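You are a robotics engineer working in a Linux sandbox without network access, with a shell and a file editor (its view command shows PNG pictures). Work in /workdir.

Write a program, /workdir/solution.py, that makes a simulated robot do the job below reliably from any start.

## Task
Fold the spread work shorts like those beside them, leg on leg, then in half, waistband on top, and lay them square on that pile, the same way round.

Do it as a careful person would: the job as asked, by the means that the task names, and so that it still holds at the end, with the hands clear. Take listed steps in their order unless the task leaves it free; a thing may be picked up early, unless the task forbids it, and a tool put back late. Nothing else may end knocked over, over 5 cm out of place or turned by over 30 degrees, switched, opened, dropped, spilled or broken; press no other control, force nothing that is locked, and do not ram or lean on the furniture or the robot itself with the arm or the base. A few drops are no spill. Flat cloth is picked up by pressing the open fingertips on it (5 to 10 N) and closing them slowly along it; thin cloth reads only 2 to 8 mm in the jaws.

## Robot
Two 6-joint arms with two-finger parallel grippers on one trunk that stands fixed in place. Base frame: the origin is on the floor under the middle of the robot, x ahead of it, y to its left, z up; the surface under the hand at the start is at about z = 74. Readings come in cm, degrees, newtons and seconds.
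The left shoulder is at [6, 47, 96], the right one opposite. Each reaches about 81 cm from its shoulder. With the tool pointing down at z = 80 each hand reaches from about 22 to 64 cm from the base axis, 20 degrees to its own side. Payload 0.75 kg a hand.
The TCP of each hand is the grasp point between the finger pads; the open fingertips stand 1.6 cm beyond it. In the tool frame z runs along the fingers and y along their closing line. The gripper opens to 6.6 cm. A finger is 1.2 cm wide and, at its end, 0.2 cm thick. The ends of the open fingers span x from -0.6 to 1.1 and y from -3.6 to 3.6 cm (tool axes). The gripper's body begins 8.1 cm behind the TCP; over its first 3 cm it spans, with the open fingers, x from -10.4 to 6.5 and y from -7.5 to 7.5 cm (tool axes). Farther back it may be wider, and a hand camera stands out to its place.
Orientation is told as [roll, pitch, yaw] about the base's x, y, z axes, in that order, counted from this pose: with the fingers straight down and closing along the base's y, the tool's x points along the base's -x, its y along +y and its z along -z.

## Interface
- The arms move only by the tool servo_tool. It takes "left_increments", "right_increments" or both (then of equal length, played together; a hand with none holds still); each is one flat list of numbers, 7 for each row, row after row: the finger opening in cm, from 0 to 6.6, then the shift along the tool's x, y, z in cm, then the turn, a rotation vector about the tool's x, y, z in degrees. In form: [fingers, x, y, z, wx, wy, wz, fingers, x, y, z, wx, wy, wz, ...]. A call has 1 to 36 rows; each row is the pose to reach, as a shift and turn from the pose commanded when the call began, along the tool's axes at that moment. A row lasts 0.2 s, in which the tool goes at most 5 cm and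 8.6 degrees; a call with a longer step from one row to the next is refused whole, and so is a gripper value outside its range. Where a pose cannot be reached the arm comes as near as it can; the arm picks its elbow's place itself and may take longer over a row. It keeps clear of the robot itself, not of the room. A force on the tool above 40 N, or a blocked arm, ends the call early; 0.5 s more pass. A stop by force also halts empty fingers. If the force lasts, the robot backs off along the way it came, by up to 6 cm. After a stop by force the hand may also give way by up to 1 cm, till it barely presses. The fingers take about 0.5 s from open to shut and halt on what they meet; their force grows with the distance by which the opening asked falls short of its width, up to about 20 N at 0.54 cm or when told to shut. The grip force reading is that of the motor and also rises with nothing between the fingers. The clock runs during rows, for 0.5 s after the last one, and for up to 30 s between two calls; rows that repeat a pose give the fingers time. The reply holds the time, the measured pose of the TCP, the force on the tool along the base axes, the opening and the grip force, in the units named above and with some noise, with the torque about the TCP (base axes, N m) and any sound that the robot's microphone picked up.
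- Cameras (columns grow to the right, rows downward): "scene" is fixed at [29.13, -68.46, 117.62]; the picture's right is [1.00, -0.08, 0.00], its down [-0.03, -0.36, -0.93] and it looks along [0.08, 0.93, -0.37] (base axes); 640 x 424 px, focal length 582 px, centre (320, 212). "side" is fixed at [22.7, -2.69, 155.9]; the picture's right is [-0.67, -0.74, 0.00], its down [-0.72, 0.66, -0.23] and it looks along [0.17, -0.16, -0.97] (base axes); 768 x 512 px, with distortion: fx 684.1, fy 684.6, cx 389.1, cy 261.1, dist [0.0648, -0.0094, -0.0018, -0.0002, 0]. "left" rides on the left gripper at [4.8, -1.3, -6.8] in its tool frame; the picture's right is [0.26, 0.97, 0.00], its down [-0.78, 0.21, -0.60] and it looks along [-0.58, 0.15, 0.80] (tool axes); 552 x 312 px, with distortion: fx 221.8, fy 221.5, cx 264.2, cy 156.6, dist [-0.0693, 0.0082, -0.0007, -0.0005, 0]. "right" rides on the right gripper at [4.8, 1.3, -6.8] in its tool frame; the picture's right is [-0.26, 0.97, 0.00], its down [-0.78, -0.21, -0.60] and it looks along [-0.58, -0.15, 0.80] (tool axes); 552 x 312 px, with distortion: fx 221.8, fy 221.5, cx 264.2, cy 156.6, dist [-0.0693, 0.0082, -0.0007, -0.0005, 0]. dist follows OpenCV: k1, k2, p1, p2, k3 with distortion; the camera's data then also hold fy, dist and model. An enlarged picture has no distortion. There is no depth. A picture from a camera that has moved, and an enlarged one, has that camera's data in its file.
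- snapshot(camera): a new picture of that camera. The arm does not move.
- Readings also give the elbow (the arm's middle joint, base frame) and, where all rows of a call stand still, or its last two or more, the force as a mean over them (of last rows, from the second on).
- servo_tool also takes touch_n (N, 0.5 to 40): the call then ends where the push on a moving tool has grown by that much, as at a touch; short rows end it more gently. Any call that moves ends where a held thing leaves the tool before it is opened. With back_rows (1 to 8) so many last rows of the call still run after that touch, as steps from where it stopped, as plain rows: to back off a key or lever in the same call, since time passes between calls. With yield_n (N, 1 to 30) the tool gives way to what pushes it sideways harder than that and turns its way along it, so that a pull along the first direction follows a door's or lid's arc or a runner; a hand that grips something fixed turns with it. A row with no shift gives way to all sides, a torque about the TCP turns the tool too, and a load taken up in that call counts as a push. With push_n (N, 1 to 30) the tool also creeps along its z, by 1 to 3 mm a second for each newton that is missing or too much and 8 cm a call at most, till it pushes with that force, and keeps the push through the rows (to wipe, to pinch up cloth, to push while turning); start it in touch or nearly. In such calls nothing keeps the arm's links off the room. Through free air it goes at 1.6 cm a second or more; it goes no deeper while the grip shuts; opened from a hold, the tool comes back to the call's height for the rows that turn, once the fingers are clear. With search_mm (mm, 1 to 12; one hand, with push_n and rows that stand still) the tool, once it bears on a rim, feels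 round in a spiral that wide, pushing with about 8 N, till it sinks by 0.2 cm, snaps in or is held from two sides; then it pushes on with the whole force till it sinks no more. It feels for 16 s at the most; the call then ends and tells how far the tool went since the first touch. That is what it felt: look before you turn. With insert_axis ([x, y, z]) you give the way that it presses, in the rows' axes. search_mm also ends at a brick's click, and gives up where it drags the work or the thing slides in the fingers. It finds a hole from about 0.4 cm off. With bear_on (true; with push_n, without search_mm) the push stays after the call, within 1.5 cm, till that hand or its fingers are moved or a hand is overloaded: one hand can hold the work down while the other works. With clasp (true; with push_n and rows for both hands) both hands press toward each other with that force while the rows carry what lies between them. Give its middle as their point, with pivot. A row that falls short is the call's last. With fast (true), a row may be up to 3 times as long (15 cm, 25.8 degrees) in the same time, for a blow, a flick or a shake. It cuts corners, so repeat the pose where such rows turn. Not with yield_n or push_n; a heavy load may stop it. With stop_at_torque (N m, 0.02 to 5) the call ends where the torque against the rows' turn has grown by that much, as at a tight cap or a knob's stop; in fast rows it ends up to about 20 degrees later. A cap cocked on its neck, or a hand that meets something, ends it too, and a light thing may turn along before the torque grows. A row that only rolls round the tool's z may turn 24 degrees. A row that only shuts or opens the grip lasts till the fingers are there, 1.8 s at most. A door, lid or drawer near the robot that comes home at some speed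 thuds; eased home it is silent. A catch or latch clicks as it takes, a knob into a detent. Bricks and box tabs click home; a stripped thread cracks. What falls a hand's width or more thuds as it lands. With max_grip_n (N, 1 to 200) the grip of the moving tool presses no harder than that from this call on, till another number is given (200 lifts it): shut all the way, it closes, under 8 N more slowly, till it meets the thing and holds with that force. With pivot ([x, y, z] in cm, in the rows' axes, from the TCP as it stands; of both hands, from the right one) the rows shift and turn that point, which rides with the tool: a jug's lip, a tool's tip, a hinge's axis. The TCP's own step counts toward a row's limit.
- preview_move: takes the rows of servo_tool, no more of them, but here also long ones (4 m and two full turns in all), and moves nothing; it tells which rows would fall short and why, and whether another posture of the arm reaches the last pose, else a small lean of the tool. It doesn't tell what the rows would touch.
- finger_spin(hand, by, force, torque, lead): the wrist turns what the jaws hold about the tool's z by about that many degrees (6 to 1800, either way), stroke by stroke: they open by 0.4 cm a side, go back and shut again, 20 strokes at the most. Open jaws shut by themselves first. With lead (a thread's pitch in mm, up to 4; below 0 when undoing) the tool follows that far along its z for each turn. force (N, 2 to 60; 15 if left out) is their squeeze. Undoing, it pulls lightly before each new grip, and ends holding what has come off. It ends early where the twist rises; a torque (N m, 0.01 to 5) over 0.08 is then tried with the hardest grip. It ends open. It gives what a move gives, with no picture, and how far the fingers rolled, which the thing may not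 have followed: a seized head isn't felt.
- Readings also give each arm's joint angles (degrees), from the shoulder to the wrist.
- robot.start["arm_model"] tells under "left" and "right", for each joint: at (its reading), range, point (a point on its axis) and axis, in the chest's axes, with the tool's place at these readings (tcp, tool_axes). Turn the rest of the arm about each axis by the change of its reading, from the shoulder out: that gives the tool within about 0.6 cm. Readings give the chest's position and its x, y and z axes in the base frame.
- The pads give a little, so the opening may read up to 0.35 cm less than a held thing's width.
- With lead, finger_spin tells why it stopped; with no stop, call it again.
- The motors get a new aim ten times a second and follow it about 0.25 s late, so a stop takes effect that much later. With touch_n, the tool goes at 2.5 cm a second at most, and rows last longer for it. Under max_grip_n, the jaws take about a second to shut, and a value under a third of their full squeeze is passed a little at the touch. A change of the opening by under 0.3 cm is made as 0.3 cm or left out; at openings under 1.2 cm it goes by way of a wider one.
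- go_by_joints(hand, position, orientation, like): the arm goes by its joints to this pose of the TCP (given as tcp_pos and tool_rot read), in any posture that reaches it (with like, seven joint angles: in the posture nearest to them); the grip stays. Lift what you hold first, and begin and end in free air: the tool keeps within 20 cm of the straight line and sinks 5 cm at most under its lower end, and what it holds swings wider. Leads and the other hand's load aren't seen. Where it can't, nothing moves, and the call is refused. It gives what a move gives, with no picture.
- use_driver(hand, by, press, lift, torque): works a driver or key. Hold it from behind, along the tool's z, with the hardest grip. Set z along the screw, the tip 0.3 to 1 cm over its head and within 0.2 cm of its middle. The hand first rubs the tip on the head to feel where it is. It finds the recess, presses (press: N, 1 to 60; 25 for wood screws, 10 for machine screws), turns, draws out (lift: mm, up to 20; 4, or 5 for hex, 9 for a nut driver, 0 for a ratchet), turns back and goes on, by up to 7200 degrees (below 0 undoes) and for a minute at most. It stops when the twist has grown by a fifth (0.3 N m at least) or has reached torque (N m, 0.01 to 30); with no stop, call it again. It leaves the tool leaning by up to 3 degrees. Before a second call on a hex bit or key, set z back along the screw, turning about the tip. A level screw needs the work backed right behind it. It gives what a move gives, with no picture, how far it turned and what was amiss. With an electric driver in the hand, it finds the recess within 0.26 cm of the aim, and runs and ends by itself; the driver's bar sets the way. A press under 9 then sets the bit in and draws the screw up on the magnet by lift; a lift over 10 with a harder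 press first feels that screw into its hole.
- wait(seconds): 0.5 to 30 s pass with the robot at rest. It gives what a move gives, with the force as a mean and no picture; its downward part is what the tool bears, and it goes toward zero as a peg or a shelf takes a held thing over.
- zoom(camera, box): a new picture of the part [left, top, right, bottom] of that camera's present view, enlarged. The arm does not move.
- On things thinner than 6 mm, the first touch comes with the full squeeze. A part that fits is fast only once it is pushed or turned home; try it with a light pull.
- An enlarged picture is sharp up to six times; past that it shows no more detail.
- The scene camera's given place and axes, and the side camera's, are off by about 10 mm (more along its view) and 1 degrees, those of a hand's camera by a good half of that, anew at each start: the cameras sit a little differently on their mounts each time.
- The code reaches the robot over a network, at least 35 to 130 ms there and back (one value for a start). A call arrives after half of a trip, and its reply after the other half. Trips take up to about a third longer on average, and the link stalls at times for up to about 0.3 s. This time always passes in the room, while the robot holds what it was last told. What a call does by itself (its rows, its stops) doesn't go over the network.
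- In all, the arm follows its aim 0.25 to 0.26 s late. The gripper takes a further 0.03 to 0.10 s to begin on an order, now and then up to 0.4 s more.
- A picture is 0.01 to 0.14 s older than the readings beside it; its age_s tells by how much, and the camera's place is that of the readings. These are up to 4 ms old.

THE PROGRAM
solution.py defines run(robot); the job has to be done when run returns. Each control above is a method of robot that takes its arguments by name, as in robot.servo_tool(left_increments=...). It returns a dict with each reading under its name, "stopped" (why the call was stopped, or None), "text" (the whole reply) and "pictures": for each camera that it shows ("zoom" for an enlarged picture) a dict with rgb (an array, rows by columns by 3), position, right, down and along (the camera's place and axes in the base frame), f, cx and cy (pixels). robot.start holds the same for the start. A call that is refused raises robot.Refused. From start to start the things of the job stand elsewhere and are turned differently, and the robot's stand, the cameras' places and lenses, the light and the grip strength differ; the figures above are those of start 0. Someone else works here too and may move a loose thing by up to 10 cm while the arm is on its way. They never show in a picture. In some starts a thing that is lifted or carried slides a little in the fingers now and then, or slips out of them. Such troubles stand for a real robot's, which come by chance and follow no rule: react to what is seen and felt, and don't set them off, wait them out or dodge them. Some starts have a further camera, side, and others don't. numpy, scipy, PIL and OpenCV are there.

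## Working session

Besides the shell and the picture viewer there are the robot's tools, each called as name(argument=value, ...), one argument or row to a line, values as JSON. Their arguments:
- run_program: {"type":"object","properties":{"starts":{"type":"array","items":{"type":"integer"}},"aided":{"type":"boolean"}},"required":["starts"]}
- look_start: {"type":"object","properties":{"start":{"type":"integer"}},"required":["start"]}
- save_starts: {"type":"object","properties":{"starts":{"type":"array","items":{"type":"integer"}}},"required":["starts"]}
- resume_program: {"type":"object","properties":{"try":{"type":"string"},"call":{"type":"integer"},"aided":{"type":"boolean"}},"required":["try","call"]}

Start 0 reads:
t: 0.0
left_tcp_pos: [34.67, 6.08, 96.81]
left_tool_rot: [1.1, 0.8, -0.4]
left_ft_force: [-0.1, -1.7, 0.9]
left_ft_torque: [0.03, 0.02, 0.0]
left_finger_gap: 6.6
left_gripper_force: 0.0
left_joint angles: [54.9, 30.8, 0.0, 62.8, 0.1, 87.7, 54.5]
left_elbow: [17.81, 30.19, 118.69]
right_tcp_pos: [34.55, -23.56, 107.5]
right_tool_rot: [-0.8, 0.9, 0.1]
right_ft_force: [-0.1, 0.5, 0.5]
right_ft_torque: [-0.03, 0.04, 0.0]
right_finger_gap: 6.6
right_gripper_force: 0.0
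right_joint angles: [39.4, 2.8, 0.0, 83.7, 0.0, 94.6, 39.2]
right_elbow: [11.69, -42.3, 125.72]
chest position: [-0.02, 0.01, 95.99]
chest axes: [[1.0, -0.0004, 0.0], [0.0004, 1.0, 0.0], [0.0, 0.0, 1.0]]
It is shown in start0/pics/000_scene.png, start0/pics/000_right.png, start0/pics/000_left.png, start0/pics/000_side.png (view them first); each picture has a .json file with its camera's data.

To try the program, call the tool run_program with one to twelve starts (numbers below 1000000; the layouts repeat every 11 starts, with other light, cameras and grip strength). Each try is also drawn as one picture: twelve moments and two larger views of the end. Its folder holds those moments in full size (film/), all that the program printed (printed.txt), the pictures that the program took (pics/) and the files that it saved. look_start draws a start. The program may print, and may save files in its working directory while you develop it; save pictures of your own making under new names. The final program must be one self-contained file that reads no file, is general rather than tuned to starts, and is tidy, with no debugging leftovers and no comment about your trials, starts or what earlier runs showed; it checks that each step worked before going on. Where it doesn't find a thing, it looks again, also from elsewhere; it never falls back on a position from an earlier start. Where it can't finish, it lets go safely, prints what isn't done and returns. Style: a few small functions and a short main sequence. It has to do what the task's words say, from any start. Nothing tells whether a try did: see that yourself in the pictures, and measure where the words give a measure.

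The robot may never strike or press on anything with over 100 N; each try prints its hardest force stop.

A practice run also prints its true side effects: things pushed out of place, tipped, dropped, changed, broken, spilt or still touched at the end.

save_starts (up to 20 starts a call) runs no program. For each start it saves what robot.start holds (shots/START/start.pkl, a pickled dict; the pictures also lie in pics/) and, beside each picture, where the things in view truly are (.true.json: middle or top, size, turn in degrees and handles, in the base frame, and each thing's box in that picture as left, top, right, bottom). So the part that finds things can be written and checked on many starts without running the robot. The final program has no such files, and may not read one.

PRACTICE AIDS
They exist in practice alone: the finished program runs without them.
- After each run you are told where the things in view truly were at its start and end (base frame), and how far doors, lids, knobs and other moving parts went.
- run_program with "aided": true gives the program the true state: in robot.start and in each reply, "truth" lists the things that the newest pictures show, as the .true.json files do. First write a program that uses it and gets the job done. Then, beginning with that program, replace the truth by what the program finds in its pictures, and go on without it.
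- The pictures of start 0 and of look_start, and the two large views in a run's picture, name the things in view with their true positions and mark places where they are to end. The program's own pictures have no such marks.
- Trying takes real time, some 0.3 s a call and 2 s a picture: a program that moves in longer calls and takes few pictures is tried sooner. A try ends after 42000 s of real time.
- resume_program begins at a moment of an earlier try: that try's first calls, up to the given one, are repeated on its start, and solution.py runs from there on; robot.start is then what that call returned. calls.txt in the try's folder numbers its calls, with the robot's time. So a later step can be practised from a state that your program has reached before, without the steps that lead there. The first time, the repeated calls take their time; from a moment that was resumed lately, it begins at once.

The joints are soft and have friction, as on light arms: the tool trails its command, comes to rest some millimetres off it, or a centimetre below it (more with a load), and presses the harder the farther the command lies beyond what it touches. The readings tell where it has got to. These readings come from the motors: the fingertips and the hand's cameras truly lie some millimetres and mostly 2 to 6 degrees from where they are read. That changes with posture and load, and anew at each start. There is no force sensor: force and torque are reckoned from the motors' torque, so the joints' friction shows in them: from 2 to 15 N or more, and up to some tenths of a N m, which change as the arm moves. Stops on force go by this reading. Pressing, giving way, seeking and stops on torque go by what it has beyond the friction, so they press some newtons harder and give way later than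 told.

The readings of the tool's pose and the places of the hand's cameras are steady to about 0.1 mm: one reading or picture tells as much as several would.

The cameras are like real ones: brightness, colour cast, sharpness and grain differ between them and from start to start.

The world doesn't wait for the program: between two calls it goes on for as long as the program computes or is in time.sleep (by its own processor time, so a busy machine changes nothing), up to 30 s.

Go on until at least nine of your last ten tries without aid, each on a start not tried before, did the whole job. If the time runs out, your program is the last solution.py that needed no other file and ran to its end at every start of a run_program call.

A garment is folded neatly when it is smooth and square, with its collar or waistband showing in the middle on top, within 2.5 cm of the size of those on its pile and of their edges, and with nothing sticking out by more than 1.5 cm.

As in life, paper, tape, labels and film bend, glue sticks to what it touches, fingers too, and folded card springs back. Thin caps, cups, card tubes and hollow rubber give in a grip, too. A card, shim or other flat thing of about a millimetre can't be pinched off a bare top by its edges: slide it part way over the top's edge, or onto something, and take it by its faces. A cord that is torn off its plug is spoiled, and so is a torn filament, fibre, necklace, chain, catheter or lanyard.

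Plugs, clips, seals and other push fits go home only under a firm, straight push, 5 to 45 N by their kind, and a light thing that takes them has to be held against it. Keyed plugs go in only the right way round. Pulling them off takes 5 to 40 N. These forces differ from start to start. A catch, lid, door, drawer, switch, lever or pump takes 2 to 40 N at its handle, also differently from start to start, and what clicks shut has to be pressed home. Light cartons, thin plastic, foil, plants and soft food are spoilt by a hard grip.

```bash
cd /workdir; ls -laR . | head -50; for f in start0/pics/*.json; do echo $f; cat $f; echo; done; nproc; free -g; python3 -V
```

```text
.:
total 16
drwxr-xr-x  4 agent agent 4096 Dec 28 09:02 .
drwxr-xr-x 22 root  root  4096 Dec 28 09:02 ..
drwxr-xr-x  2 agent agent 4096 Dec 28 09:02 pics
drwxr-xr-x  3 agent agent 4096 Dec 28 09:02 start0

./pics:
total 8
drwxr-xr-x 2 agent agent 4096 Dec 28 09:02 .
drwxr-xr-x 4 agent agent 4096 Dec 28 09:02 ..

./start0:
total 12
drwxr-xr-x 3 agent agent 4096 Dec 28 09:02 .
drwxr-xr-x 4 agent agent 4096 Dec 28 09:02 ..
drwxr-xr-x 2 agent agent 4096 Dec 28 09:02 pics

./start0/pics:
total 1116
drwxr-xr-x 2 agent agent   4096 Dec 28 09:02 .
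drwxr-xr-x 3 agent agent   4096 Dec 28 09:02 ..
-rw-r--r-- 1 agent agent    275 Jan  1  1970 000_left.json
-rw-r--r-- 1 agent agent 194857 Jan  1  1970 000_left.png
-rw-r--r-- 1 agent agent    277 Jan  1  1970 000_right.json
-rw-r--r-- 1 agent agent 183776 Jan  1  1970 000_right.png
-rw-r--r-- 1 agent agent    197 Jan  1  1970 000_scene.json
-rw-r--r-- 1 agent agent 329770 Jan  1  1970 000_scene.png
-rw-r--r-- 1 agent agent    273 Jan  1  1970 000_side.json
-rw-r--r-- 1 agent agent 402063 Jan  1  1970 000_side.png
start0/pics/000_left.json
{"position": [29.89, 4.83, 103.62], "right": [-0.2492, 0.9682, 0.0222], "down": [0.7845, 0.1885, 0.5906], "along": [0.5677, 0.1646, -0.8066], "f": 221.8, "cx": 264.2, "cy": 156.6, "fy": 221.5, "dist": [-0.0693, 0.0082, -0.0007, -0.0005, 0], "model": "radial", "age_s": 0.018}
start0/pics/000_right.json
{"position": [29.89, -22.23, 114.4], "right": [0.2537, 0.9671, -0.0164], "down": [0.7848, -0.1959, 0.588], "along": [0.5656, -0.1619, -0.8086], "f": 221.8, "cx": 264.2, "cy": 156.6, "fy": 221.5, "dist": [-0.0693, 0.0082, -0.0007, -0.0005, 0], "model": "radial", "age_s": 0.047}
start0/pics/000_scene.json
{"position": [29.13, -68.46, 117.62], "right": [0.9965, -0.0839, 0.0], "down": [-0.0307, -0.3642, -0.9308], "along": [0.0781, 0.9275, -0.3655], "f": 582.5, "cx": 320.0, "cy": 212.0, "age_s": 0.071}
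start0/pics/000_side.json
{"position": [22.7, -2.69, 155.9], "right": [-0.674, -0.7387, 0.0], "down": [-0.7188, 0.6559, -0.2306], "along": [0.1704, -0.1554, -0.973], "f": 684.1, "cx": 389.1, "cy": 261.1, "fy": 684.6, "dist": [0.0648, -0.0094, -0.0018, -0.0002, 0], "model": "radial", "age_s": 0.069}
2
               total        used        free      shared  buff/cache   available
Mem:               3           0           3           0           0           3
Swap:              0           0           0
Python 3.13.15
```

View /workdir/start0/pics/000_scene.png

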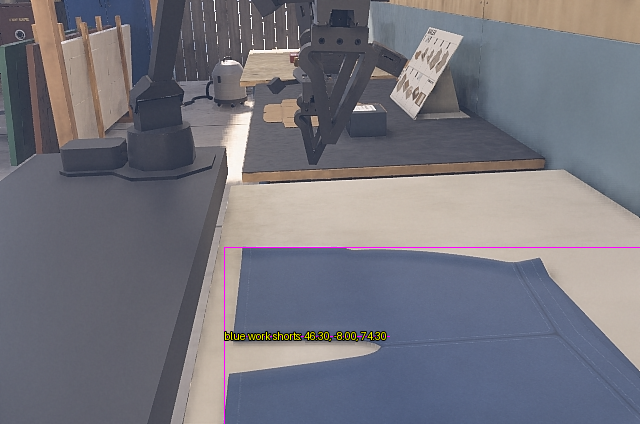

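View /workdir/start0/pics/000_side.png

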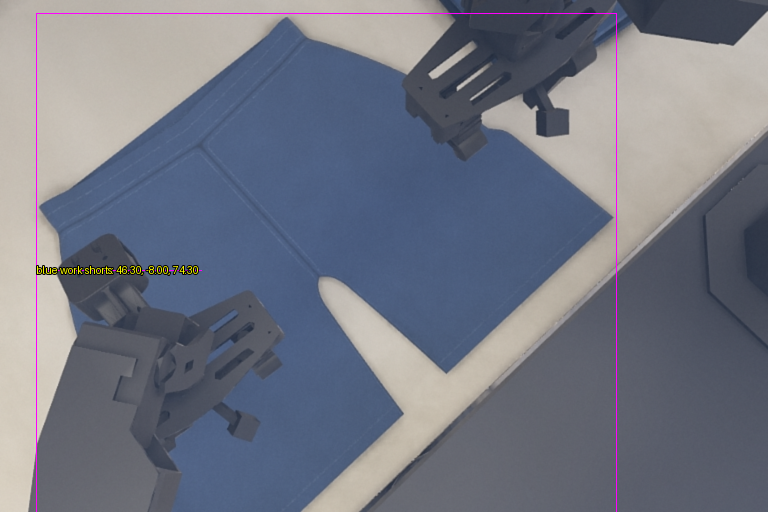

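View /workdir/start0/pics/000_left.png

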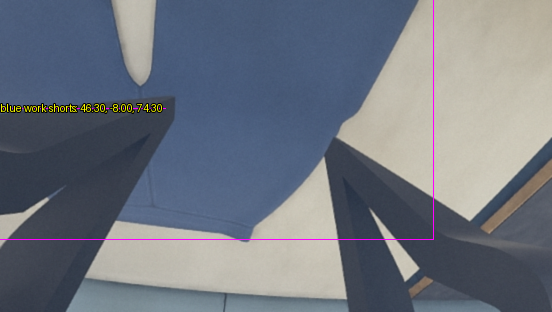

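View /workdir/start0/pics/000_right.png

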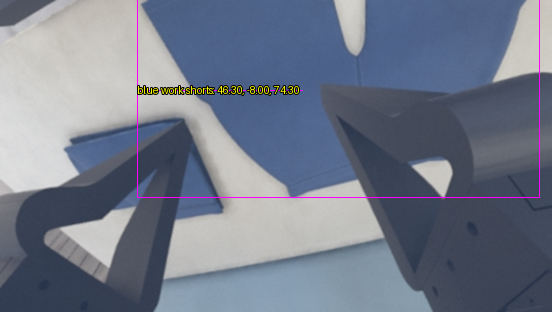

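save_starts(
  starts=[0,1,2,3,4,5,6,7,8,9,10,11,12,13,14,15,16,17,18,19],
)

```text
shots/0: start.pkl, pics/000_scene.true.json, pics/000_right.true.json, pics/000_left.true.json, pics/000_side.true.json
shots/1: start.pkl, pics/000_scene.true.json, pics/000_right.true.json, pics/000_left.true.json, pics/000_side.true.json
shots/2: start.pkl, pics/000_scene.true.json, pics/000_right.true.json, pics/000_left.true.json, pics/000_side.true.json
shots/3: start.pkl, pics/000_scene.true.json, pics/000_right.true.json, pics/000_left.true.json, pics/000_side.true.json
shots/4: start.pkl, pics/000_scene.true.json, pics/000_right.true.json, pics/000_left.true.json, pics/000_side.true.json
shots/5: start.pkl, pics/000_scene.true.json, pics/000_right.true.json, pics/000_left.true.json, pics/000_side.true.json
shots/6: start.pkl, pics/000_scene.true.json, pics/000_right.true.json, pics/000_left.true.json, pics/000_side.true.json
shots/7: start.pkl, pics/000_scene.true.json, pics/000_right.true.json, pics/000_left.true.json, pics/000_side.true.json
shots/8: start.pkl, pics/000_scene.true.json, pics/000_right.true.json, pics/000_left.true.json, pics/000_side.true.json
shots/9: start.pkl, pics/000_scene.true.json, pics/000_right.true.json, pics/000_left.true.json, pics/000_side.true.json
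shots/10: start.pkl, pics/000_scene.true.json, pics/000_right.true.json, pics/000_left.true.json, pics/000_side.true.json
shots/11: start.pkl, pics/000_scene.true.json, pics/000_right.true.json, pics/000_left.true.json, pics/000_side.true.json
shots/12: start.pkl, pics/000_scene.true.json, pics/000_right.true.json, pics/000_left.true.json, pics/000_side.true.json
shots/13: start.pkl, pics/000_scene.true.json, pics/000_right.true.json, pics/000_left.true.json, pics/000_side.true.json
shots/14: start.pkl, pics/000_scene.true.json, pics/000_right.true.json, pics/000_left.true.json, pics/000_side.true.json
shots/15: start.pkl, pics/000_scene.true.json, pics/000_right.true.json, pics/000_left.true.json, pics/000_side.true.json
shots/16: start.pkl, pics/000_scene.true.json, pics/000_right.true.json, pics/000_left.true.json, pics/000_side.true.json
shots/17: start.pkl, pics/000_scene.true.json, pics/000_right.true.json, pics/000_left.true.json, pics/000_side.true.json
shots/18: start.pkl, pics/000_scene.true.json, pics/000_right.true.json, pics/000_left.true.json, pics/000_side.true.json
shots/19: start.pkl, pics/000_scene.true.json, pics/000_right.true.json, pics/000_left.true.json, pics/000_side.true.json
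```

```bash
cd /workdir; ls shots/0 shots/0/pics; cat shots/0/pics/*.true.json; echo; python3 -c "
import pickle, numpy as np
np.set_printoptions(precision=3,suppress=True)
s=pickle.load(open('shots/0/start.pkl','rb'))
for k,v in s.items():
    if k=='pictures':
        for c,p in v.items(): print(c,{a:(b if a!='rgb' else b.shape) for a,b in p.items()})
    else: print(k,':',v)
for i in range(20):
    s=pickle.load(open(f'shots/{i}/start.pkl','rb'))
    print(i,s['left_tcp_pos'],s['right_tcp_pos'],[(c,p['position'],p['rgb'].shape[:2],p['f']) for c,p in s['pictures'].items() if c in('scene','side')])
    print('   ',open(f'shots/{i}/pics/000_side.true.json').read())
"
```

```text
shots/0:
pics
start.pkl

shots/0/pics:
000_left.json
000_left.png
000_left.true.json
000_right.json
000_right.png
000_right.true.json
000_scene.json
000_scene.png
000_scene.true.json
000_side.json
000_side.png
000_side.true.json
{"time_s": 0.0, "things": [{"name": "blue work shorts", "centre": [46.3, -8.0, 74.3], "corners": [[22.5, -39.7, 74.6], [70.4, -27.9, 74.7], [70.4, 11.4, 75.1], [22.5, 23.7, 74.7]], "top_z": 75.8, "own_corners": [[22.5, 23.7, 74.7], [22.5, -39.7, 74.6], [70.4, -27.9, 74.7], [70.4, 11.4, 75.1]], "lies_open": 1.0, "neck": [70.5, -8.0, 74.2], "box": [-30, -18, 433, 239]}]}{"time_s": 0.0, "things": [{"name": "blue work shorts", "centre": [46.3, -8.0, 74.3], "corners": [[22.5, -39.7, 74.6], [70.4, -27.9, 74.7], [70.4, 11.4, 75.1], [22.5, 23.7, 74.7]], "top_z": 75.8, "own_corners": [[22.5, 23.7, 74.7], [22.5, -39.7, 74.6], [70.4, -27.9, 74.7], [70.4, 11.4, 75.1]], "lies_open": 1.0, "neck": [70.5, -8.0, 74.2], "box": [137, -22, 539, 197]}]}{"time_s": 0.0, "things": [{"name": "blue work shorts", "centre": [46.3, -8.0, 74.3], "corners": [[22.5, -39.7, 74.6], [70.4, -27.9, 74.7],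 [70.4, 11.4, 75.1], [22.5, 23.7, 74.7]], "top_z": 75.8, "own_corners": [[22.5, 23.7, 74.7], [22.5, -39.7, 74.6], [70.4, -27.9, 74.7], [70.4, 11.4, 75.1]], "lies_open": 1.0, "neck": [70.5, -8.0, 74.2], "box": [224, 247, 640, 424]}]}{"time_s": 0.0, "things": [{"name": "blue work shorts", "centre": [46.3, -8.0, 74.3], "corners": [[22.5, -39.7, 74.6], [70.4, -27.9, 74.7], [70.4, 11.4, 75.1], [22.5, 23.7, 74.7]], "top_z": 75.8, "own_corners": [[22.5, 23.7, 74.7], [22.5, -39.7, 74.6], [70.4, -27.9, 74.7], [70.4, 11.4, 75.1]], "lies_open": 1.0, "neck": [70.5, -8.0, 74.2], "box": [36, 13, 616, 526]}]}
stopped : None
text : t: 0.0
left_tcp_pos: [34.67, 6.08, 96.81]
left_tool_rot: [1.1, 0.8, -0.4]
left_ft_force: [-0.1, -1.7, 0.9]
left_ft_torque: [0.03, 0.02, 0.0]
left_finger_gap: 6.6
left_gripper_force: 0.0
left_joint angles: [54.9, 30.8, 0.0, 62.8, 0.1, 87.7, 54.5]
left_elbow: [17.81, 30.19, 118.69]
right_tcp_pos: [34.55, -23.56, 107.5]
right_tool_rot: [-0.8, 0.9, 0.1]
right_ft_force: [-0.1, 0.5, 0.5]
right_ft_torque: [-0.03, 0.04, 0.0]
right_finger_gap: 6.6
right_gripper_force: 0.0
right_joint angles: [39.4, 2.8, 0.0, 83.7, 0.0, 94.6, 39.2]
right_elbow: [11.69, -42.3, 125.72]
chest position: [-0.02, 0.01, 95.99]
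chest axes: [[1.0, -0.0004, 0.0], [0.0004, 1.0, 0.0], [0.0, 0.0, 1.0]]
t : 0.0
left_tcp_pos : [34.67, 6.08, 96.81]
left_tool_rot : [1.1, 0.8, -0.4]
left_ft_force : [-0.1, -1.7, 0.9]
left_ft_torque : [0.03, 0.02, 0.0]
left_finger_gap : 6.6
left_gripper_force : 0.0
left_joint angles : [54.9, 30.8, 0.0, 62.8, 0.1, 87.7, 54.5]
left_elbow : [17.81, 30.19, 118.69]
right_tcp_pos : [34.55, -23.56, 107.5]
right_tool_rot : [-0.8, 0.9, 0.1]
right_ft_force : [-0.1, 0.5, 0.5]
right_ft_torque : [-0.03, 0.04, 0.0]
right_finger_gap : 6.6
right_gripper_force : 0.0
right_joint angles : [39.4, 2.8, 0.0, 83.7, 0.0, 94.6, 39.2]
right_elbow : [11.69, -42.3, 125.72]
chest position : [-0.02, 0.01, 95.99]
chest axes : [[1.0, -0.0004, 0.0], [0.0004, 1.0, 0.0], [0.0, 0.0, 1.0]]
scene {'position': array([ 29.13, -68.46, 117.62]), 'right': array([ 0.997, -0.084,  0.   ]), 'down': array([-0.031, -0.364, -0.931]), 'along': array([ 0.078,  0.927, -0.365]), 'f': 582.5, 'cx': 320.0, 'cy': 212.0, 'age_s': 0.071, 'rgb': (424, 640, 3)}
right {'position': array([ 29.89, -22.23, 114.4 ]), 'right': array([ 0.254,  0.967, -0.016]), 'down': array([ 0.785, -0.196,  0.588]), 'along': array([ 0.566, -0.162, -0.809]), 'f': 221.8, 'cx': 264.2, 'cy': 156.6, 'fy': 221.5, 'dist': array([-0.069,  0.008, -0.001, -0.001,  0.   ]), 'model': 'radial', 'age_s': 0.047, 'rgb': (312, 552, 3)}
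left {'position': array([ 29.89,   4.83, 103.62]), 'right': array([-0.249,  0.968,  0.022]), 'down': array([0.784, 0.189, 0.591]), 'along': array([ 0.568,  0.165, -0.807]), 'f': 221.8, 'cx': 264.2, 'cy': 156.6, 'fy': 221.5, 'dist': array([-0.069,  0.008, -0.001, -0.001,  0.   ]), 'model': 'radial', 'age_s': 0.018, 'rgb': (312, 552, 3)}
side {'position': array([ 22.7 ,  -2.69, 155.9 ]), 'right': array([-0.674, -0.739,  0.   ]), 'down': array([-0.719,  0.656, -0.231]), 'along': array([ 0.17 , -0.155, -0.973]), 'f': 684.1, 'cx': 389.1, 'cy': 261.1, 'fy': 684.6, 'dist': array([ 0.065, -0.009, -0.002, -0.   ,  0.   ]), 'model': 'radial', 'age_s': 0.069, 'rgb': (512, 768, 3)}
arm_model : {'left': {'at': [54.94, 30.84, 0.0, 62.82, 0.05, 87.73, 54.52], 'range': [[-175.0, 175.0], [-104.0, 70.0], [0.0, 0.0], [2.0, 178.0], [-175.0, 175.0], [-105.0, 126.0], [-175.0, 175.0]], 'point': [[6.0, 47.0, -4.81], [6.0, 47.0, 0.0], [6.0, 47.0, 0.0], [17.77, 30.23, 22.7], [29.24, 13.89, 21.43], [34.97, 5.72, 20.79], [34.82, 5.92, 10.32]], 'axis': [[0.0, 0.0, -1.0], [0.8185, 0.5745, 0.0], [0.0, 0.0, 0.0], [0.8185, 0.5745, 0.0], [-0.5733, 0.8168, 0.0639], [0.8185, 0.5745, -0.0009], [0.0146, -0.0193, 0.9997]], 'slides': [False, False, False, False, False, False, False], 'tcp': [34.69, 6.11, 0.82], 'tool_axes': [[-0.9999, 0.0064, 0.014], [0.0067, 0.9998, 0.0192], [-0.0138, 0.0193, -0.9997]]}, 'right': {'at': [39.42, 2.82, 0.0, 83.74, 0.01, 94.64, 39.25], 'range': [[-175.0, 175.0], [-104.0, 70.0], [0.0, 0.0], [2.0, 178.0], [-175.0, 175.0], [-105.0, 126.0], [-175.0, 175.0]], 'point': [[6.0, -47.0, -4.8], [6.0, -47.0, 0.0], [6.0, -47.0, 0.0], [11.74, -42.29, 29.67], [27.16, -29.61, 30.87], [34.87, -23.27, 31.47], [34.7, -23.41, 21.0]], 'axis': [[0.0, 0.0, 1.0], [-0.635, 0.7725, 0.0], [0.0, 0.0, 0.0],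 [-0.635, 0.7725, 0.0], [0.7711, 0.6339, 0.0599], [-0.635, 0.7725, 0.0002], [-0.0164, -0.0132, -0.9998]], 'slides': [False, False, False, False, False, False, False], 'tcp': [34.55, -23.53, 11.5], 'tool_axes': [[-0.9999, -0.0022, 0.0157], [-0.0024, 0.9999, -0.0132], [-0.0156, -0.0132, -0.9998]]}}
0 [34.67, 6.08, 96.81] [34.55, -23.56, 107.5] [('scene', array([ 29.13, -68.46, 117.62]), (424, 640), 582.5), ('side', array([ 22.7 ,  -2.69, 155.9 ]), (512, 768), 684.1)]
    {"time_s": 0.0, "things": [{"name": "blue work shorts", "centre": [46.3, -8.0, 74.3], "corners": [[22.5, -39.7, 74.6], [70.4, -27.9, 74.7], [70.4, 11.4, 75.1], [22.5, 23.7, 74.7]], "top_z": 75.8, "own_corners": [[22.5, 23.7, 74.7], [22.5, -39.7, 74.6], [70.4, -27.9, 74.7], [70.4, 11.4, 75.1]], "lies_open": 1.0, "neck": [70.5, -8.0, 74.2], "box": [36, 13, 616, 526]}]}
1 [34.73, 30.74, 103.46] [34.75, -5.47, 100.48] [('scene', array([ 87.73,  53.36, 106.35]), (424, 640), 571.6), ('side', array([ 62.52,  15.89, 152.79]), (512, 768), 684.1)]
    {"time_s": 0.0, "things": [{"name": "blue work shorts", "centre": [51.3, 12.0, 74.3], "corners": [[27.5, -19.7, 74.6], [75.4, -7.9, 74.7], [75.4, 31.4, 75.1], [27.5, 43.7, 74.7]], "top_z": 75.8, "own_corners": [[27.5, 43.7, 74.7], [27.5, -19.7, 74.6], [75.4, -7.9, 74.7], [75.4, 31.4, 75.1]], "lies_open": 1.0, "neck": [75.5, 12.0, 74.2], "box": [114, 215, 655, 524]}]}
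2 [35.02, 22.84, 103.31] [34.89, -4.02, 98.18] [('scene', array([ 84.07, -29.77, 105.96]), (424, 640), 582.5), ('side', array([ 15.66,  13.13, 153.86]), (512, 768), 684.1)]
    {"time_s": 0.0, "things": [{"name": "blue work shorts", "centre": [46.3, 12.0, 74.3], "corners": [[22.5, -19.7, 74.6], [70.4, -7.9, 74.7], [70.4, 31.4, 75.1], [22.5, 43.7, 74.7]], "top_z": 75.8, "own_corners": [[22.5, 43.7, 74.7], [22.5, -19.7, 74.6], [70.4, -7.9, 74.7], [70.4, 31.4, 75.1]], "lies_open": 1.0, "neck": [70.5, 12.0, 74.2], "box": [98, 79, 669, 511]}]}
3 [33.72, 10.49, 97.14] [26.23, -12.3, 106.7] [('scene', array([ 75.37, -45.66, 107.13]), (424, 640), 582.5), ('side', array([ 45.99,  -7.1 , 155.03]), (512, 768), 684.1)]
    {"time_s": 0.0, "things": [{"name": "blue work shorts", "centre": [42.6, 2.1, 74.3], "corners": [[18.6, -29.5, 74.6], [66.6, -17.9, 74.7], [66.8, 21.4, 75.1], [19.0, 33.9, 74.6]], "top_z": 75.9, "own_corners": [[19.0, 33.9, 74.6], [18.6, -29.5, 74.6], [66.6, -17.9, 74.7], [66.8, 21.4, 75.1]], "lies_open": 1.0, "neck": [66.8, 1.9, 74.2], "box": [128, 164, 695, 525]}]}
4 [40.42, 36.36, 105.3] [28.05, -6.75, 104.24] [('scene', array([ 87.05,  64.28, 107.65]), (424, 640), 582.5), ('side', array([ 58.48,  10.52, 159.43]), (512, 768), 684.1)]
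    {"time_s": 0.0, "things": [{"name": "blue work shorts", "centre": [51.3, 12.0, 74.3], "corners": [[27.5, -19.7, 74.6], [75.5, -7.8, 74.7], [75.4, 31.5, 75.1], [27.5, 43.7, 74.7]], "top_z": 75.8, "own_corners": [[27.5, 43.7, 74.7], [27.5, -19.7, 74.6], [75.5, -7.8, 74.7], [75.4, 31.5, 75.1]], "lies_open": 1.0, "neck": [75.5, 12.0, 74.2], "box": [200, 181, 735, 525]}]}
5 [43.67, 26.22, 100.1] [28.39, -4.9, 102.51] [('scene', array([ 58.03, -48.69, 105.15]), (424, 640), 582.5), ('side', array([ 15.29,   6.18, 154.07]), (512, 768), 684.1)]
    {"time_s": 0.0, "things": [{"name": "blue work shorts", "centre": [46.3, 7.0, 74.3], "corners": [[22.5, -24.7, 74.6], [70.5, -12.8, 74.7], [70.4, 26.5, 75.1], [22.5, 38.7, 74.7]], "top_z": 75.8, "own_corners": [[22.5, 38.7, 74.7], [22.5, -24.7, 74.6], [70.5, -12.8, 74.7], [70.4, 26.5, 75.1]], "lies_open": 1.0, "neck": [70.5, 7.0, 74.2], "box": [143, 49, 689, 525]}]}
6 [32.66, 13.57, 102.26] [33.47, -11.16, 97.96] [('scene', array([ 62.92, -54.85, 101.59]), (424, 640), 582.5), ('side', array([ 12.43,  -1.4 , 155.61]), (512, 768), 684.1)]
    {"time_s": 0.0, "things": [{"name": "blue work shorts", "centre": [43.1, 7.4, 74.3], "corners": [[18.9, -24.0, 74.6], [67.0, -12.8, 74.7], [67.5, 26.5, 75.1], [19.8, 39.4, 74.7]], "top_z": 75.9, "own_corners": [[19.8, 39.4, 74.7], [18.9, -24.0, 74.6], [67.0, -12.8, 74.7], [67.5, 26.5, 75.1]], "lies_open": 1.0, "neck": [67.3, 7.0, 74.2], "box": [51, 47, 604, 469]}]}
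7 [37.81, 27.21, 103.29] [34.53, -6.76, 100.45] [('scene', array([ 53.8 , -46.34, 116.91]), (424, 640), 582.5), ('side', array([ 16.88,   6.69, 154.56]), (512, 768), 684.1)]
    {"time_s": 0.0, "things": [{"name": "blue work shorts", "centre": [46.3, 7.0, 74.3], "corners": [[22.5, -24.7, 74.6], [70.5, -12.8, 74.7], [70.4, 26.5, 75.1], [22.5, 38.7, 74.7]], "top_z": 75.8, "own_corners": [[22.5, 38.7, 74.7], [22.5, -24.7, 74.6], [70.5, -12.8, 74.7], [70.4, 26.5, 75.1]], "lies_open": 1.0, "neck": [70.5, 7.0, 74.2], "box": [124, 58, 685, 505]}]}
8 [34.61, 6.78, 100.47] [40.95, -29.34, 100.47] [('scene', array([ 84.63, -49.92, 105.8 ]), (424, 640), 582.5), ('side', array([ 10.93, -21.12, 151.93]), (512, 768), 684.1)]
    {"time_s": 0.0, "things": [{"name": "blue work shorts", "centre": [46.3, -8.0, 74.3], "corners": [[22.5, -39.7, 74.6], [70.4, -27.9, 74.7], [70.4, 11.4, 75.1], [22.5, 23.7, 74.7]], "top_z": 75.8, "own_corners": [[22.5, 23.7, 74.7], [22.5, -39.7, 74.6], [70.4, -27.9, 74.7], [70.4, 11.4, 75.1]], "lies_open": 1.0, "neck": [70.5, -8.0, 74.2], "box": [124, 114, 679, 525]}, {"name": "folded blue shorts", "centre": [43.8, -64.2, 76.4], "size": [31.7, 27.8, 1.6], "yaw": -89.0, "tilt": 0, "foot_top_z": [75.6, 77.2], "box": [781, 510, 788, 527]}, {"name": "folded blue shorts", "centre": [41.8, -64.4, 74.8], "size": [31.7, 27.8, 1.6], "yaw": -92.0, "tilt": 0, "foot_top_z": [73.7, 75.8], "box": [767, 483, 788, 527]}]}
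9 [38.13, 28.34, 105.13] [28.24, -5.83, 107.05] [('scene', array([ 46.92, -53.81, 103.95]), (424, 640), 582.5), ('side', array([ 11.71,  13.83, 155.  ]), (512, 768), 684.1)]
    {"time_s": 0.0, "things": [{"name": "blue work shorts", "centre": [46.3, 7.0, 74.3], "corners": [[22.5, -24.7, 74.6], [70.5, -12.8, 74.7], [70.4, 26.5, 75.1], [22.5, 38.7, 74.7]], "top_z": 75.8, "own_corners": [[22.5, 38.7, 74.7], [22.5, -24.7, 74.6], [70.5, -12.8, 74.7], [70.4, 26.5, 75.1]], "lies_open": 1.0, "neck": [70.5, 7.0, 74.2], "box": [158, 104, 706, 515]}]}
10 [38.16, 24.09, 103.83] [28.01, -7.07, 106.84] [('scene', array([-14.42,  48.64, 112.21]), (424, 640), 582.5), ('side', array([ 55.7 ,  14.9 , 153.97]), (512, 768), 684.1)]
    {"time_s": 0.0, "things": [{"name": "blue work shorts", "centre": [46.3, 7.0, 74.3], "corners": [[22.5, -24.7, 74.6], [70.5, -12.8, 74.7], [70.4, 26.5, 75.1], [22.5, 38.7, 74.7]], "top_z": 75.8, "own_corners": [[22.5, 38.7, 74.7], [22.5, -24.7, 74.6], [70.5, -12.8, 74.7], [70.4, 26.5, 75.1]], "lies_open": 1.0, "neck": [70.5, 7.0, 74.2], "box": [100, 153, 687, 525]}]}
11 [34.57, 7.1, 102.85] [36.2, -20.8, 104.5] [('scene', array([ 80.14, -49.13, 108.82]), (424, 640), 573.9), ('side', array([ 24.05,  -8.92, 155.9 ]), (512, 768), 684.1)]
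    {"time_s": 0.0, "things": [{"name": "blue work shorts", "centre": [46.3, -8.0, 74.3], "corners": [[22.5, -39.7, 74.6], [70.4, -27.9, 74.7], [70.4, 11.4, 75.1], [22.5, 23.7, 74.7]], "top_z": 75.8, "own_corners": [[22.5, 23.7, 74.7], [22.5, -39.7, 74.6], [70.4, -27.9, 74.7], [70.4, 11.4, 75.1]], "lies_open": 1.0, "neck": [70.5, -8.0, 74.2], "box": [113, -4, 655, 440]}]}
12 [42.69, 37.58, 106.3] [34.68, -5.7, 96.43] [('scene', array([ 63.53, -49.14, 102.13]), (424, 640), 582.5), ('side', array([ 22.12,  20.77, 159.27]), (512, 768), 684.1)]
    {"time_s": 0.0, "things": [{"name": "blue work shorts", "centre": [51.3, 12.0, 74.3], "corners": [[27.5, -19.7, 74.6], [75.4, -7.9, 74.7], [75.4, 31.4, 75.1], [27.5, 43.7, 74.7]], "top_z": 75.8, "own_corners": [[27.5, 43.7, 74.7], [27.5, -19.7, 74.6], [75.4, -7.9, 74.7], [75.4, 31.4, 75.1]], "lies_open": 1.0, "neck": [75.5, 12.0, 74.2], "box": [181, 81, 703, 511]}, {"name": "folded blue shorts", "centre": [55.5, -39.8, 76.4], "size": [31.7, 27.8, 1.6], "yaw": -75.0, "tilt": 0, "foot_top_z": [75.6, 77.2], "box": [617, 69, 787, 276]}, {"name": "folded blue shorts", "centre": [53.5, -39.5, 74.8], "size": [31.7, 27.8, 1.6], "yaw": -77.0, "tilt": 0, "foot_top_z": [73.7, 75.8], "box": [614, 127, 777, 290]}]}
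13 [34.46, 23.7, 102.56] [28.3, -5.45, 102.37] [('scene', array([ 78.63,  52.76, 110.27]), (424, 640), 571.8), ('side', array([ 47.37,  19.23, 154.58]), (512, 768), 684.1)]
    {"time_s": 0.0, "things": [{"name": "blue work shorts", "centre": [46.3, 12.0, 74.3], "corners": [[22.5, -19.7, 74.6], [70.5, -7.8, 74.7], [70.4, 31.5, 75.1], [22.5, 43.7, 74.7]], "top_z": 75.8, "own_corners": [[22.5, 43.7, 74.7], [22.5, -19.7, 74.6], [70.5, -7.8, 74.7], [70.4, 31.5, 75.1]], "lies_open": 1.0, "neck": [70.5, 12.0, 74.2], "box": [72, 114, 709, 525]}]}
14 [28.09, 7.09, 106.55] [40.48, -22.95, 102.18] [('scene', array([ 65.55,  44.84, 113.25]), (424, 640), 558.8), ('side', array([ 14.44, -24.99, 155.69]), (512, 768), 684.1)]
    {"time_s": 0.0, "things": [{"name": "blue work shorts", "centre": [42.6, 2.1, 74.3], "corners": [[18.7, -29.5, 74.6], [66.6, -17.9, 74.7], [66.8, 21.4, 75.1], [19.0, 33.9, 74.6]], "top_z": 75.9, "own_corners": [[19.0, 33.9, 74.6], [18.7, -29.5, 74.6], [66.6, -17.9, 74.7], [66.8, 21.4, 75.1]], "lies_open": 1.0, "neck": [66.8, 2.0, 74.2], "box": [81, 80, 611, 525]}, {"name": "folded blue shorts", "centre": [41.8, -58.3, 76.4], "size": [31.7, 27.8, 1.6], "yaw": -78.0, "tilt": 0, "foot_top_z": [75.6, 77.2], "box": [761, 471, 788, 527]}, {"name": "folded blue shorts", "centre": [40.1, -58.1, 74.8], "size": [31.7, 27.8, 1.6], "yaw": -80.0, "tilt": 0, "foot_top_z": [73.7, 75.8]}]}
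15 [39.54, 35.02, 98.29] [28.4, -4.65, 94.44] [('scene', array([ 89.05, -26.12, 100.98]), (424, 640), 544.3), ('side', array([ 49.25,  18.56, 156.85]), (512, 768), 684.1)]
    {"time_s": 0.0, "things": [{"name": "blue work shorts", "centre": [51.3, 12.0, 74.3], "corners": [[27.5, -19.7, 74.6], [75.4, -7.9, 74.7], [75.4, 31.4, 75.1], [27.5, 43.7, 74.7]], "top_z": 75.8, "own_corners": [[27.5, 43.7, 74.7], [27.5, -19.7, 74.6], [75.4, -7.9, 74.7], [75.4, 31.4, 75.1]], "lies_open": 1.0, "neck": [75.5, 12.0, 74.2], "box": [64, 115, 679, 525]}]}
16 [39.57, 26.01, 104.56] [34.16, -8.49, 99.06] [('scene', array([ 75.27, -41.5 , 103.95]), (424, 640), 579.4), ('side', array([ 22.63,   6.38, 156.76]), (512, 768), 684.1)]
    {"time_s": 0.0, "things": [{"name": "blue work shorts", "centre": [46.3, 7.0, 74.3], "corners": [[22.5, -24.7, 74.6], [70.4, -12.9, 74.7], [70.4, 26.4, 75.1], [22.5, 38.7, 74.7]], "top_z": 75.8, "own_corners": [[22.5, 38.7, 74.7], [22.5, -24.7, 74.6], [70.4, -12.9, 74.7], [70.4, 26.4, 75.1]], "lies_open": 1.0, "neck": [70.5, 7.0, 74.2], "box": [179, 23, 752, 526]}]}
17 [38.23, 16.73, 96.65] [27.25, -9.66, 107.14] [('scene', array([ 65.03, -49.52, 106.61]), (424, 640), 582.5), ('side', array([ 28.69,  -9.01, 156.23]), (512, 768), 684.1)]
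    {"time_s": 0.0, "things": [{"name": "blue work shorts", "centre": [43.1, 7.4, 74.3], "corners": [[18.9, -24.0, 74.6], [67.0, -12.8, 74.7], [67.5, 26.5, 75.1], [19.8, 39.4, 74.7]], "top_z": 75.9, "own_corners": [[19.8, 39.4, 74.7], [18.9, -24.0, 74.6], [67.0, -12.8, 74.7], [67.5, 26.5, 75.1]], "lies_open": 1.0, "neck": [67.3, 7.0, 74.2], "box": [297, 21, 736, 526]}]}
18 [36.92, 19.59, 96.93] [34.52, -6.76, 101.08] [('scene', array([ 81.35, -35.15, 106.83]), (424, 640), 576.4), ('side', array([ 11.32,   3.7 , 152.54]), (512, 768), 684.1)]
    {"time_s": 0.0, "things": [{"name": "blue work shorts", "centre": [46.3, 7.0, 74.3], "corners": [[22.5, -24.7, 74.6], [70.4, -12.9, 74.7], [70.4, 26.4, 75.1], [22.5, 38.7, 74.7]], "top_z": 75.8, "own_corners": [[22.5, 38.7, 74.7], [22.5, -24.7, 74.6], [70.4, -12.9, 74.7], [70.4, 26.4, 75.1]], "lies_open": 1.0, "neck": [70.5, 7.0, 74.2], "box": [89, 100, 666, 498]}]}
19 [34.58, 6.97, 102.14] [43.97, -33.74, 99.62] [('scene', array([ 66.69, -70.87, 105.77]), (424, 640), 582.5), ('side', array([ 15.61, -10.87, 156.68]), (512, 768), 684.1)]
    {"time_s": 0.0, "things": [{"name": "blue work shorts", "centre": [46.3, -8.0, 74.3], "corners": [[22.5, -39.7, 74.6], [70.4, -27.9, 74.7], [70.4, 11.4, 75.1], [22.5, 23.7, 74.7]], "top_z": 75.8, "own_corners": [[22.5, 23.7, 74.7], [22.5, -39.7, 74.6], [70.4, -27.9, 74.7], [70.4, 11.4, 75.1]], "lies_open": 1.0, "neck": [70.5, -8.0, 74.2], "box": [84, 78, 633, 459]}, {"name": "folded blue shorts", "centre": [43.8, -64.2, 76.4], "size": [31.7, 27.8, 1.6], "yaw": -89.0, "tilt": 0, "foot_top_z": [75.6, 77.2], "box": [660, 149, 786, 353]}, {"name": "folded blue shorts", "centre": [41.8, -64.4, 74.8], "size": [31.7, 27.8, 1.6], "yaw": -92.0, "tilt": 0, "foot_top_z": [73.7, 75.8], "box": [655, 171, 786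, 357]}]}
```

```bash
cd /workdir; mkdir -p view; cat > mont.py <<'E'
import pickle, numpy as np, cv2, sys
def mont(ids,name):
    rows=[]
    for i in ids:
        s=pickle.load(open(f'shots/{i}/start.pkl','rb'))
        ims=[]
        for c in ('scene','side','left','right'):
            if c in s['pictures']:
                im=s['pictures'][c]['rgb']; h=280
                im=cv2.resize(im,(int(im.shape[1]*h/im.shape[0]),h),interpolation=cv2.INTER_AREA)
            else: im=np.zeros((280,420,3),np.uint8)
            ims.append(im)
        r=np.hstack(ims).copy(); cv2.putText(r,str(i),(5,25),0,1,(255,255,0),2); rows.append(r)
    cv2.imwrite(name,np.vstack(rows)[:,:,::-1])
mont(range(0,5),'view/m0.png');mont(range(5,10),'view/m1.png');mont(range(10,15),'view/m2.png');mont(range(15,20),'view/m3.png')
E
python3 mont.py; python3 -c "
import json,glob
for i in range(20):
    d={}
    for f in glob.glob(f'shots/{i}/pics/*.true.json'):
        for t in json.load(open(f))['things']:
            d[(t['name'],tuple(t['centre']))]=(t.get('yaw'),t.get('size'))
    print(i,d)
"
```

```text
0 {('blue work shorts', (46.3, -8.0, 74.3)): (None, None)}
1 {('blue work shorts', (51.3, 12.0, 74.3)): (None, None)}
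2 {('blue work shorts', (46.3, 12.0, 74.3)): (None, None)}
3 {('blue work shorts', (42.6, 2.1, 74.3)): (None, None)}
4 {('blue work shorts', (51.3, 12.0, 74.3)): (None, None)}
5 {('blue work shorts', (46.3, 7.0, 74.3)): (None, None)}
6 {('blue work shorts', (43.1, 7.4, 74.3)): (None, None)}
7 {('blue work shorts', (46.3, 7.0, 74.3)): (None, None)}
8 {('blue work shorts', (46.3, -8.0, 74.3)): (None, None), ('folded blue shorts', (43.8, -64.2, 76.4)): (-89.0, [31.7, 27.8, 1.6]), ('folded blue shorts', (41.8, -64.4, 74.8)): (-92.0, [31.7, 27.8, 1.6])}
9 {('blue work shorts', (46.3, 7.0, 74.3)): (None, None)}
10 {('blue work shorts', (46.3, 7.0, 74.3)): (None, None)}
11 {('blue work shorts', (46.3, -8.0, 74.3)): (None, None)}
12 {('blue work shorts', (51.3, 12.0, 74.3)): (None, None), ('folded blue shorts', (55.5, -39.8, 76.4)): (-75.0, [31.7, 27.8, 1.6]), ('folded blue shorts', (53.5, -39.5, 74.8)): (-77.0, [31.7, 27.8, 1.6])}
13 {('blue work shorts', (46.3, 12.0, 74.3)): (None, None)}
14 {('blue work shorts', (42.6, 2.1, 74.3)): (None, None), ('folded blue shorts', (41.8, -58.3, 76.4)): (-78.0, [31.7, 27.8, 1.6]), ('folded blue shorts', (40.1, -58.1, 74.8)): (-80.0, [31.7, 27.8, 1.6])}
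15 {('blue work shorts', (51.3, 12.0, 74.3)): (None, None)}
16 {('blue work shorts', (46.3, 7.0, 74.3)): (None, None)}
17 {('blue work shorts', (43.1, 7.4, 74.3)): (None, None)}
18 {('blue work shorts', (46.3, 7.0, 74.3)): (None, None)}
19 {('blue work shorts', (46.3, -8.0, 74.3)): (None, None), ('folded blue shorts', (43.8, -64.2, 76.4)): (-89.0, [31.7, 27.8, 1.6]), ('folded blue shorts', (41.8, -64.4, 74.8)): (-92.0, [31.7, 27.8, 1.6])}
```

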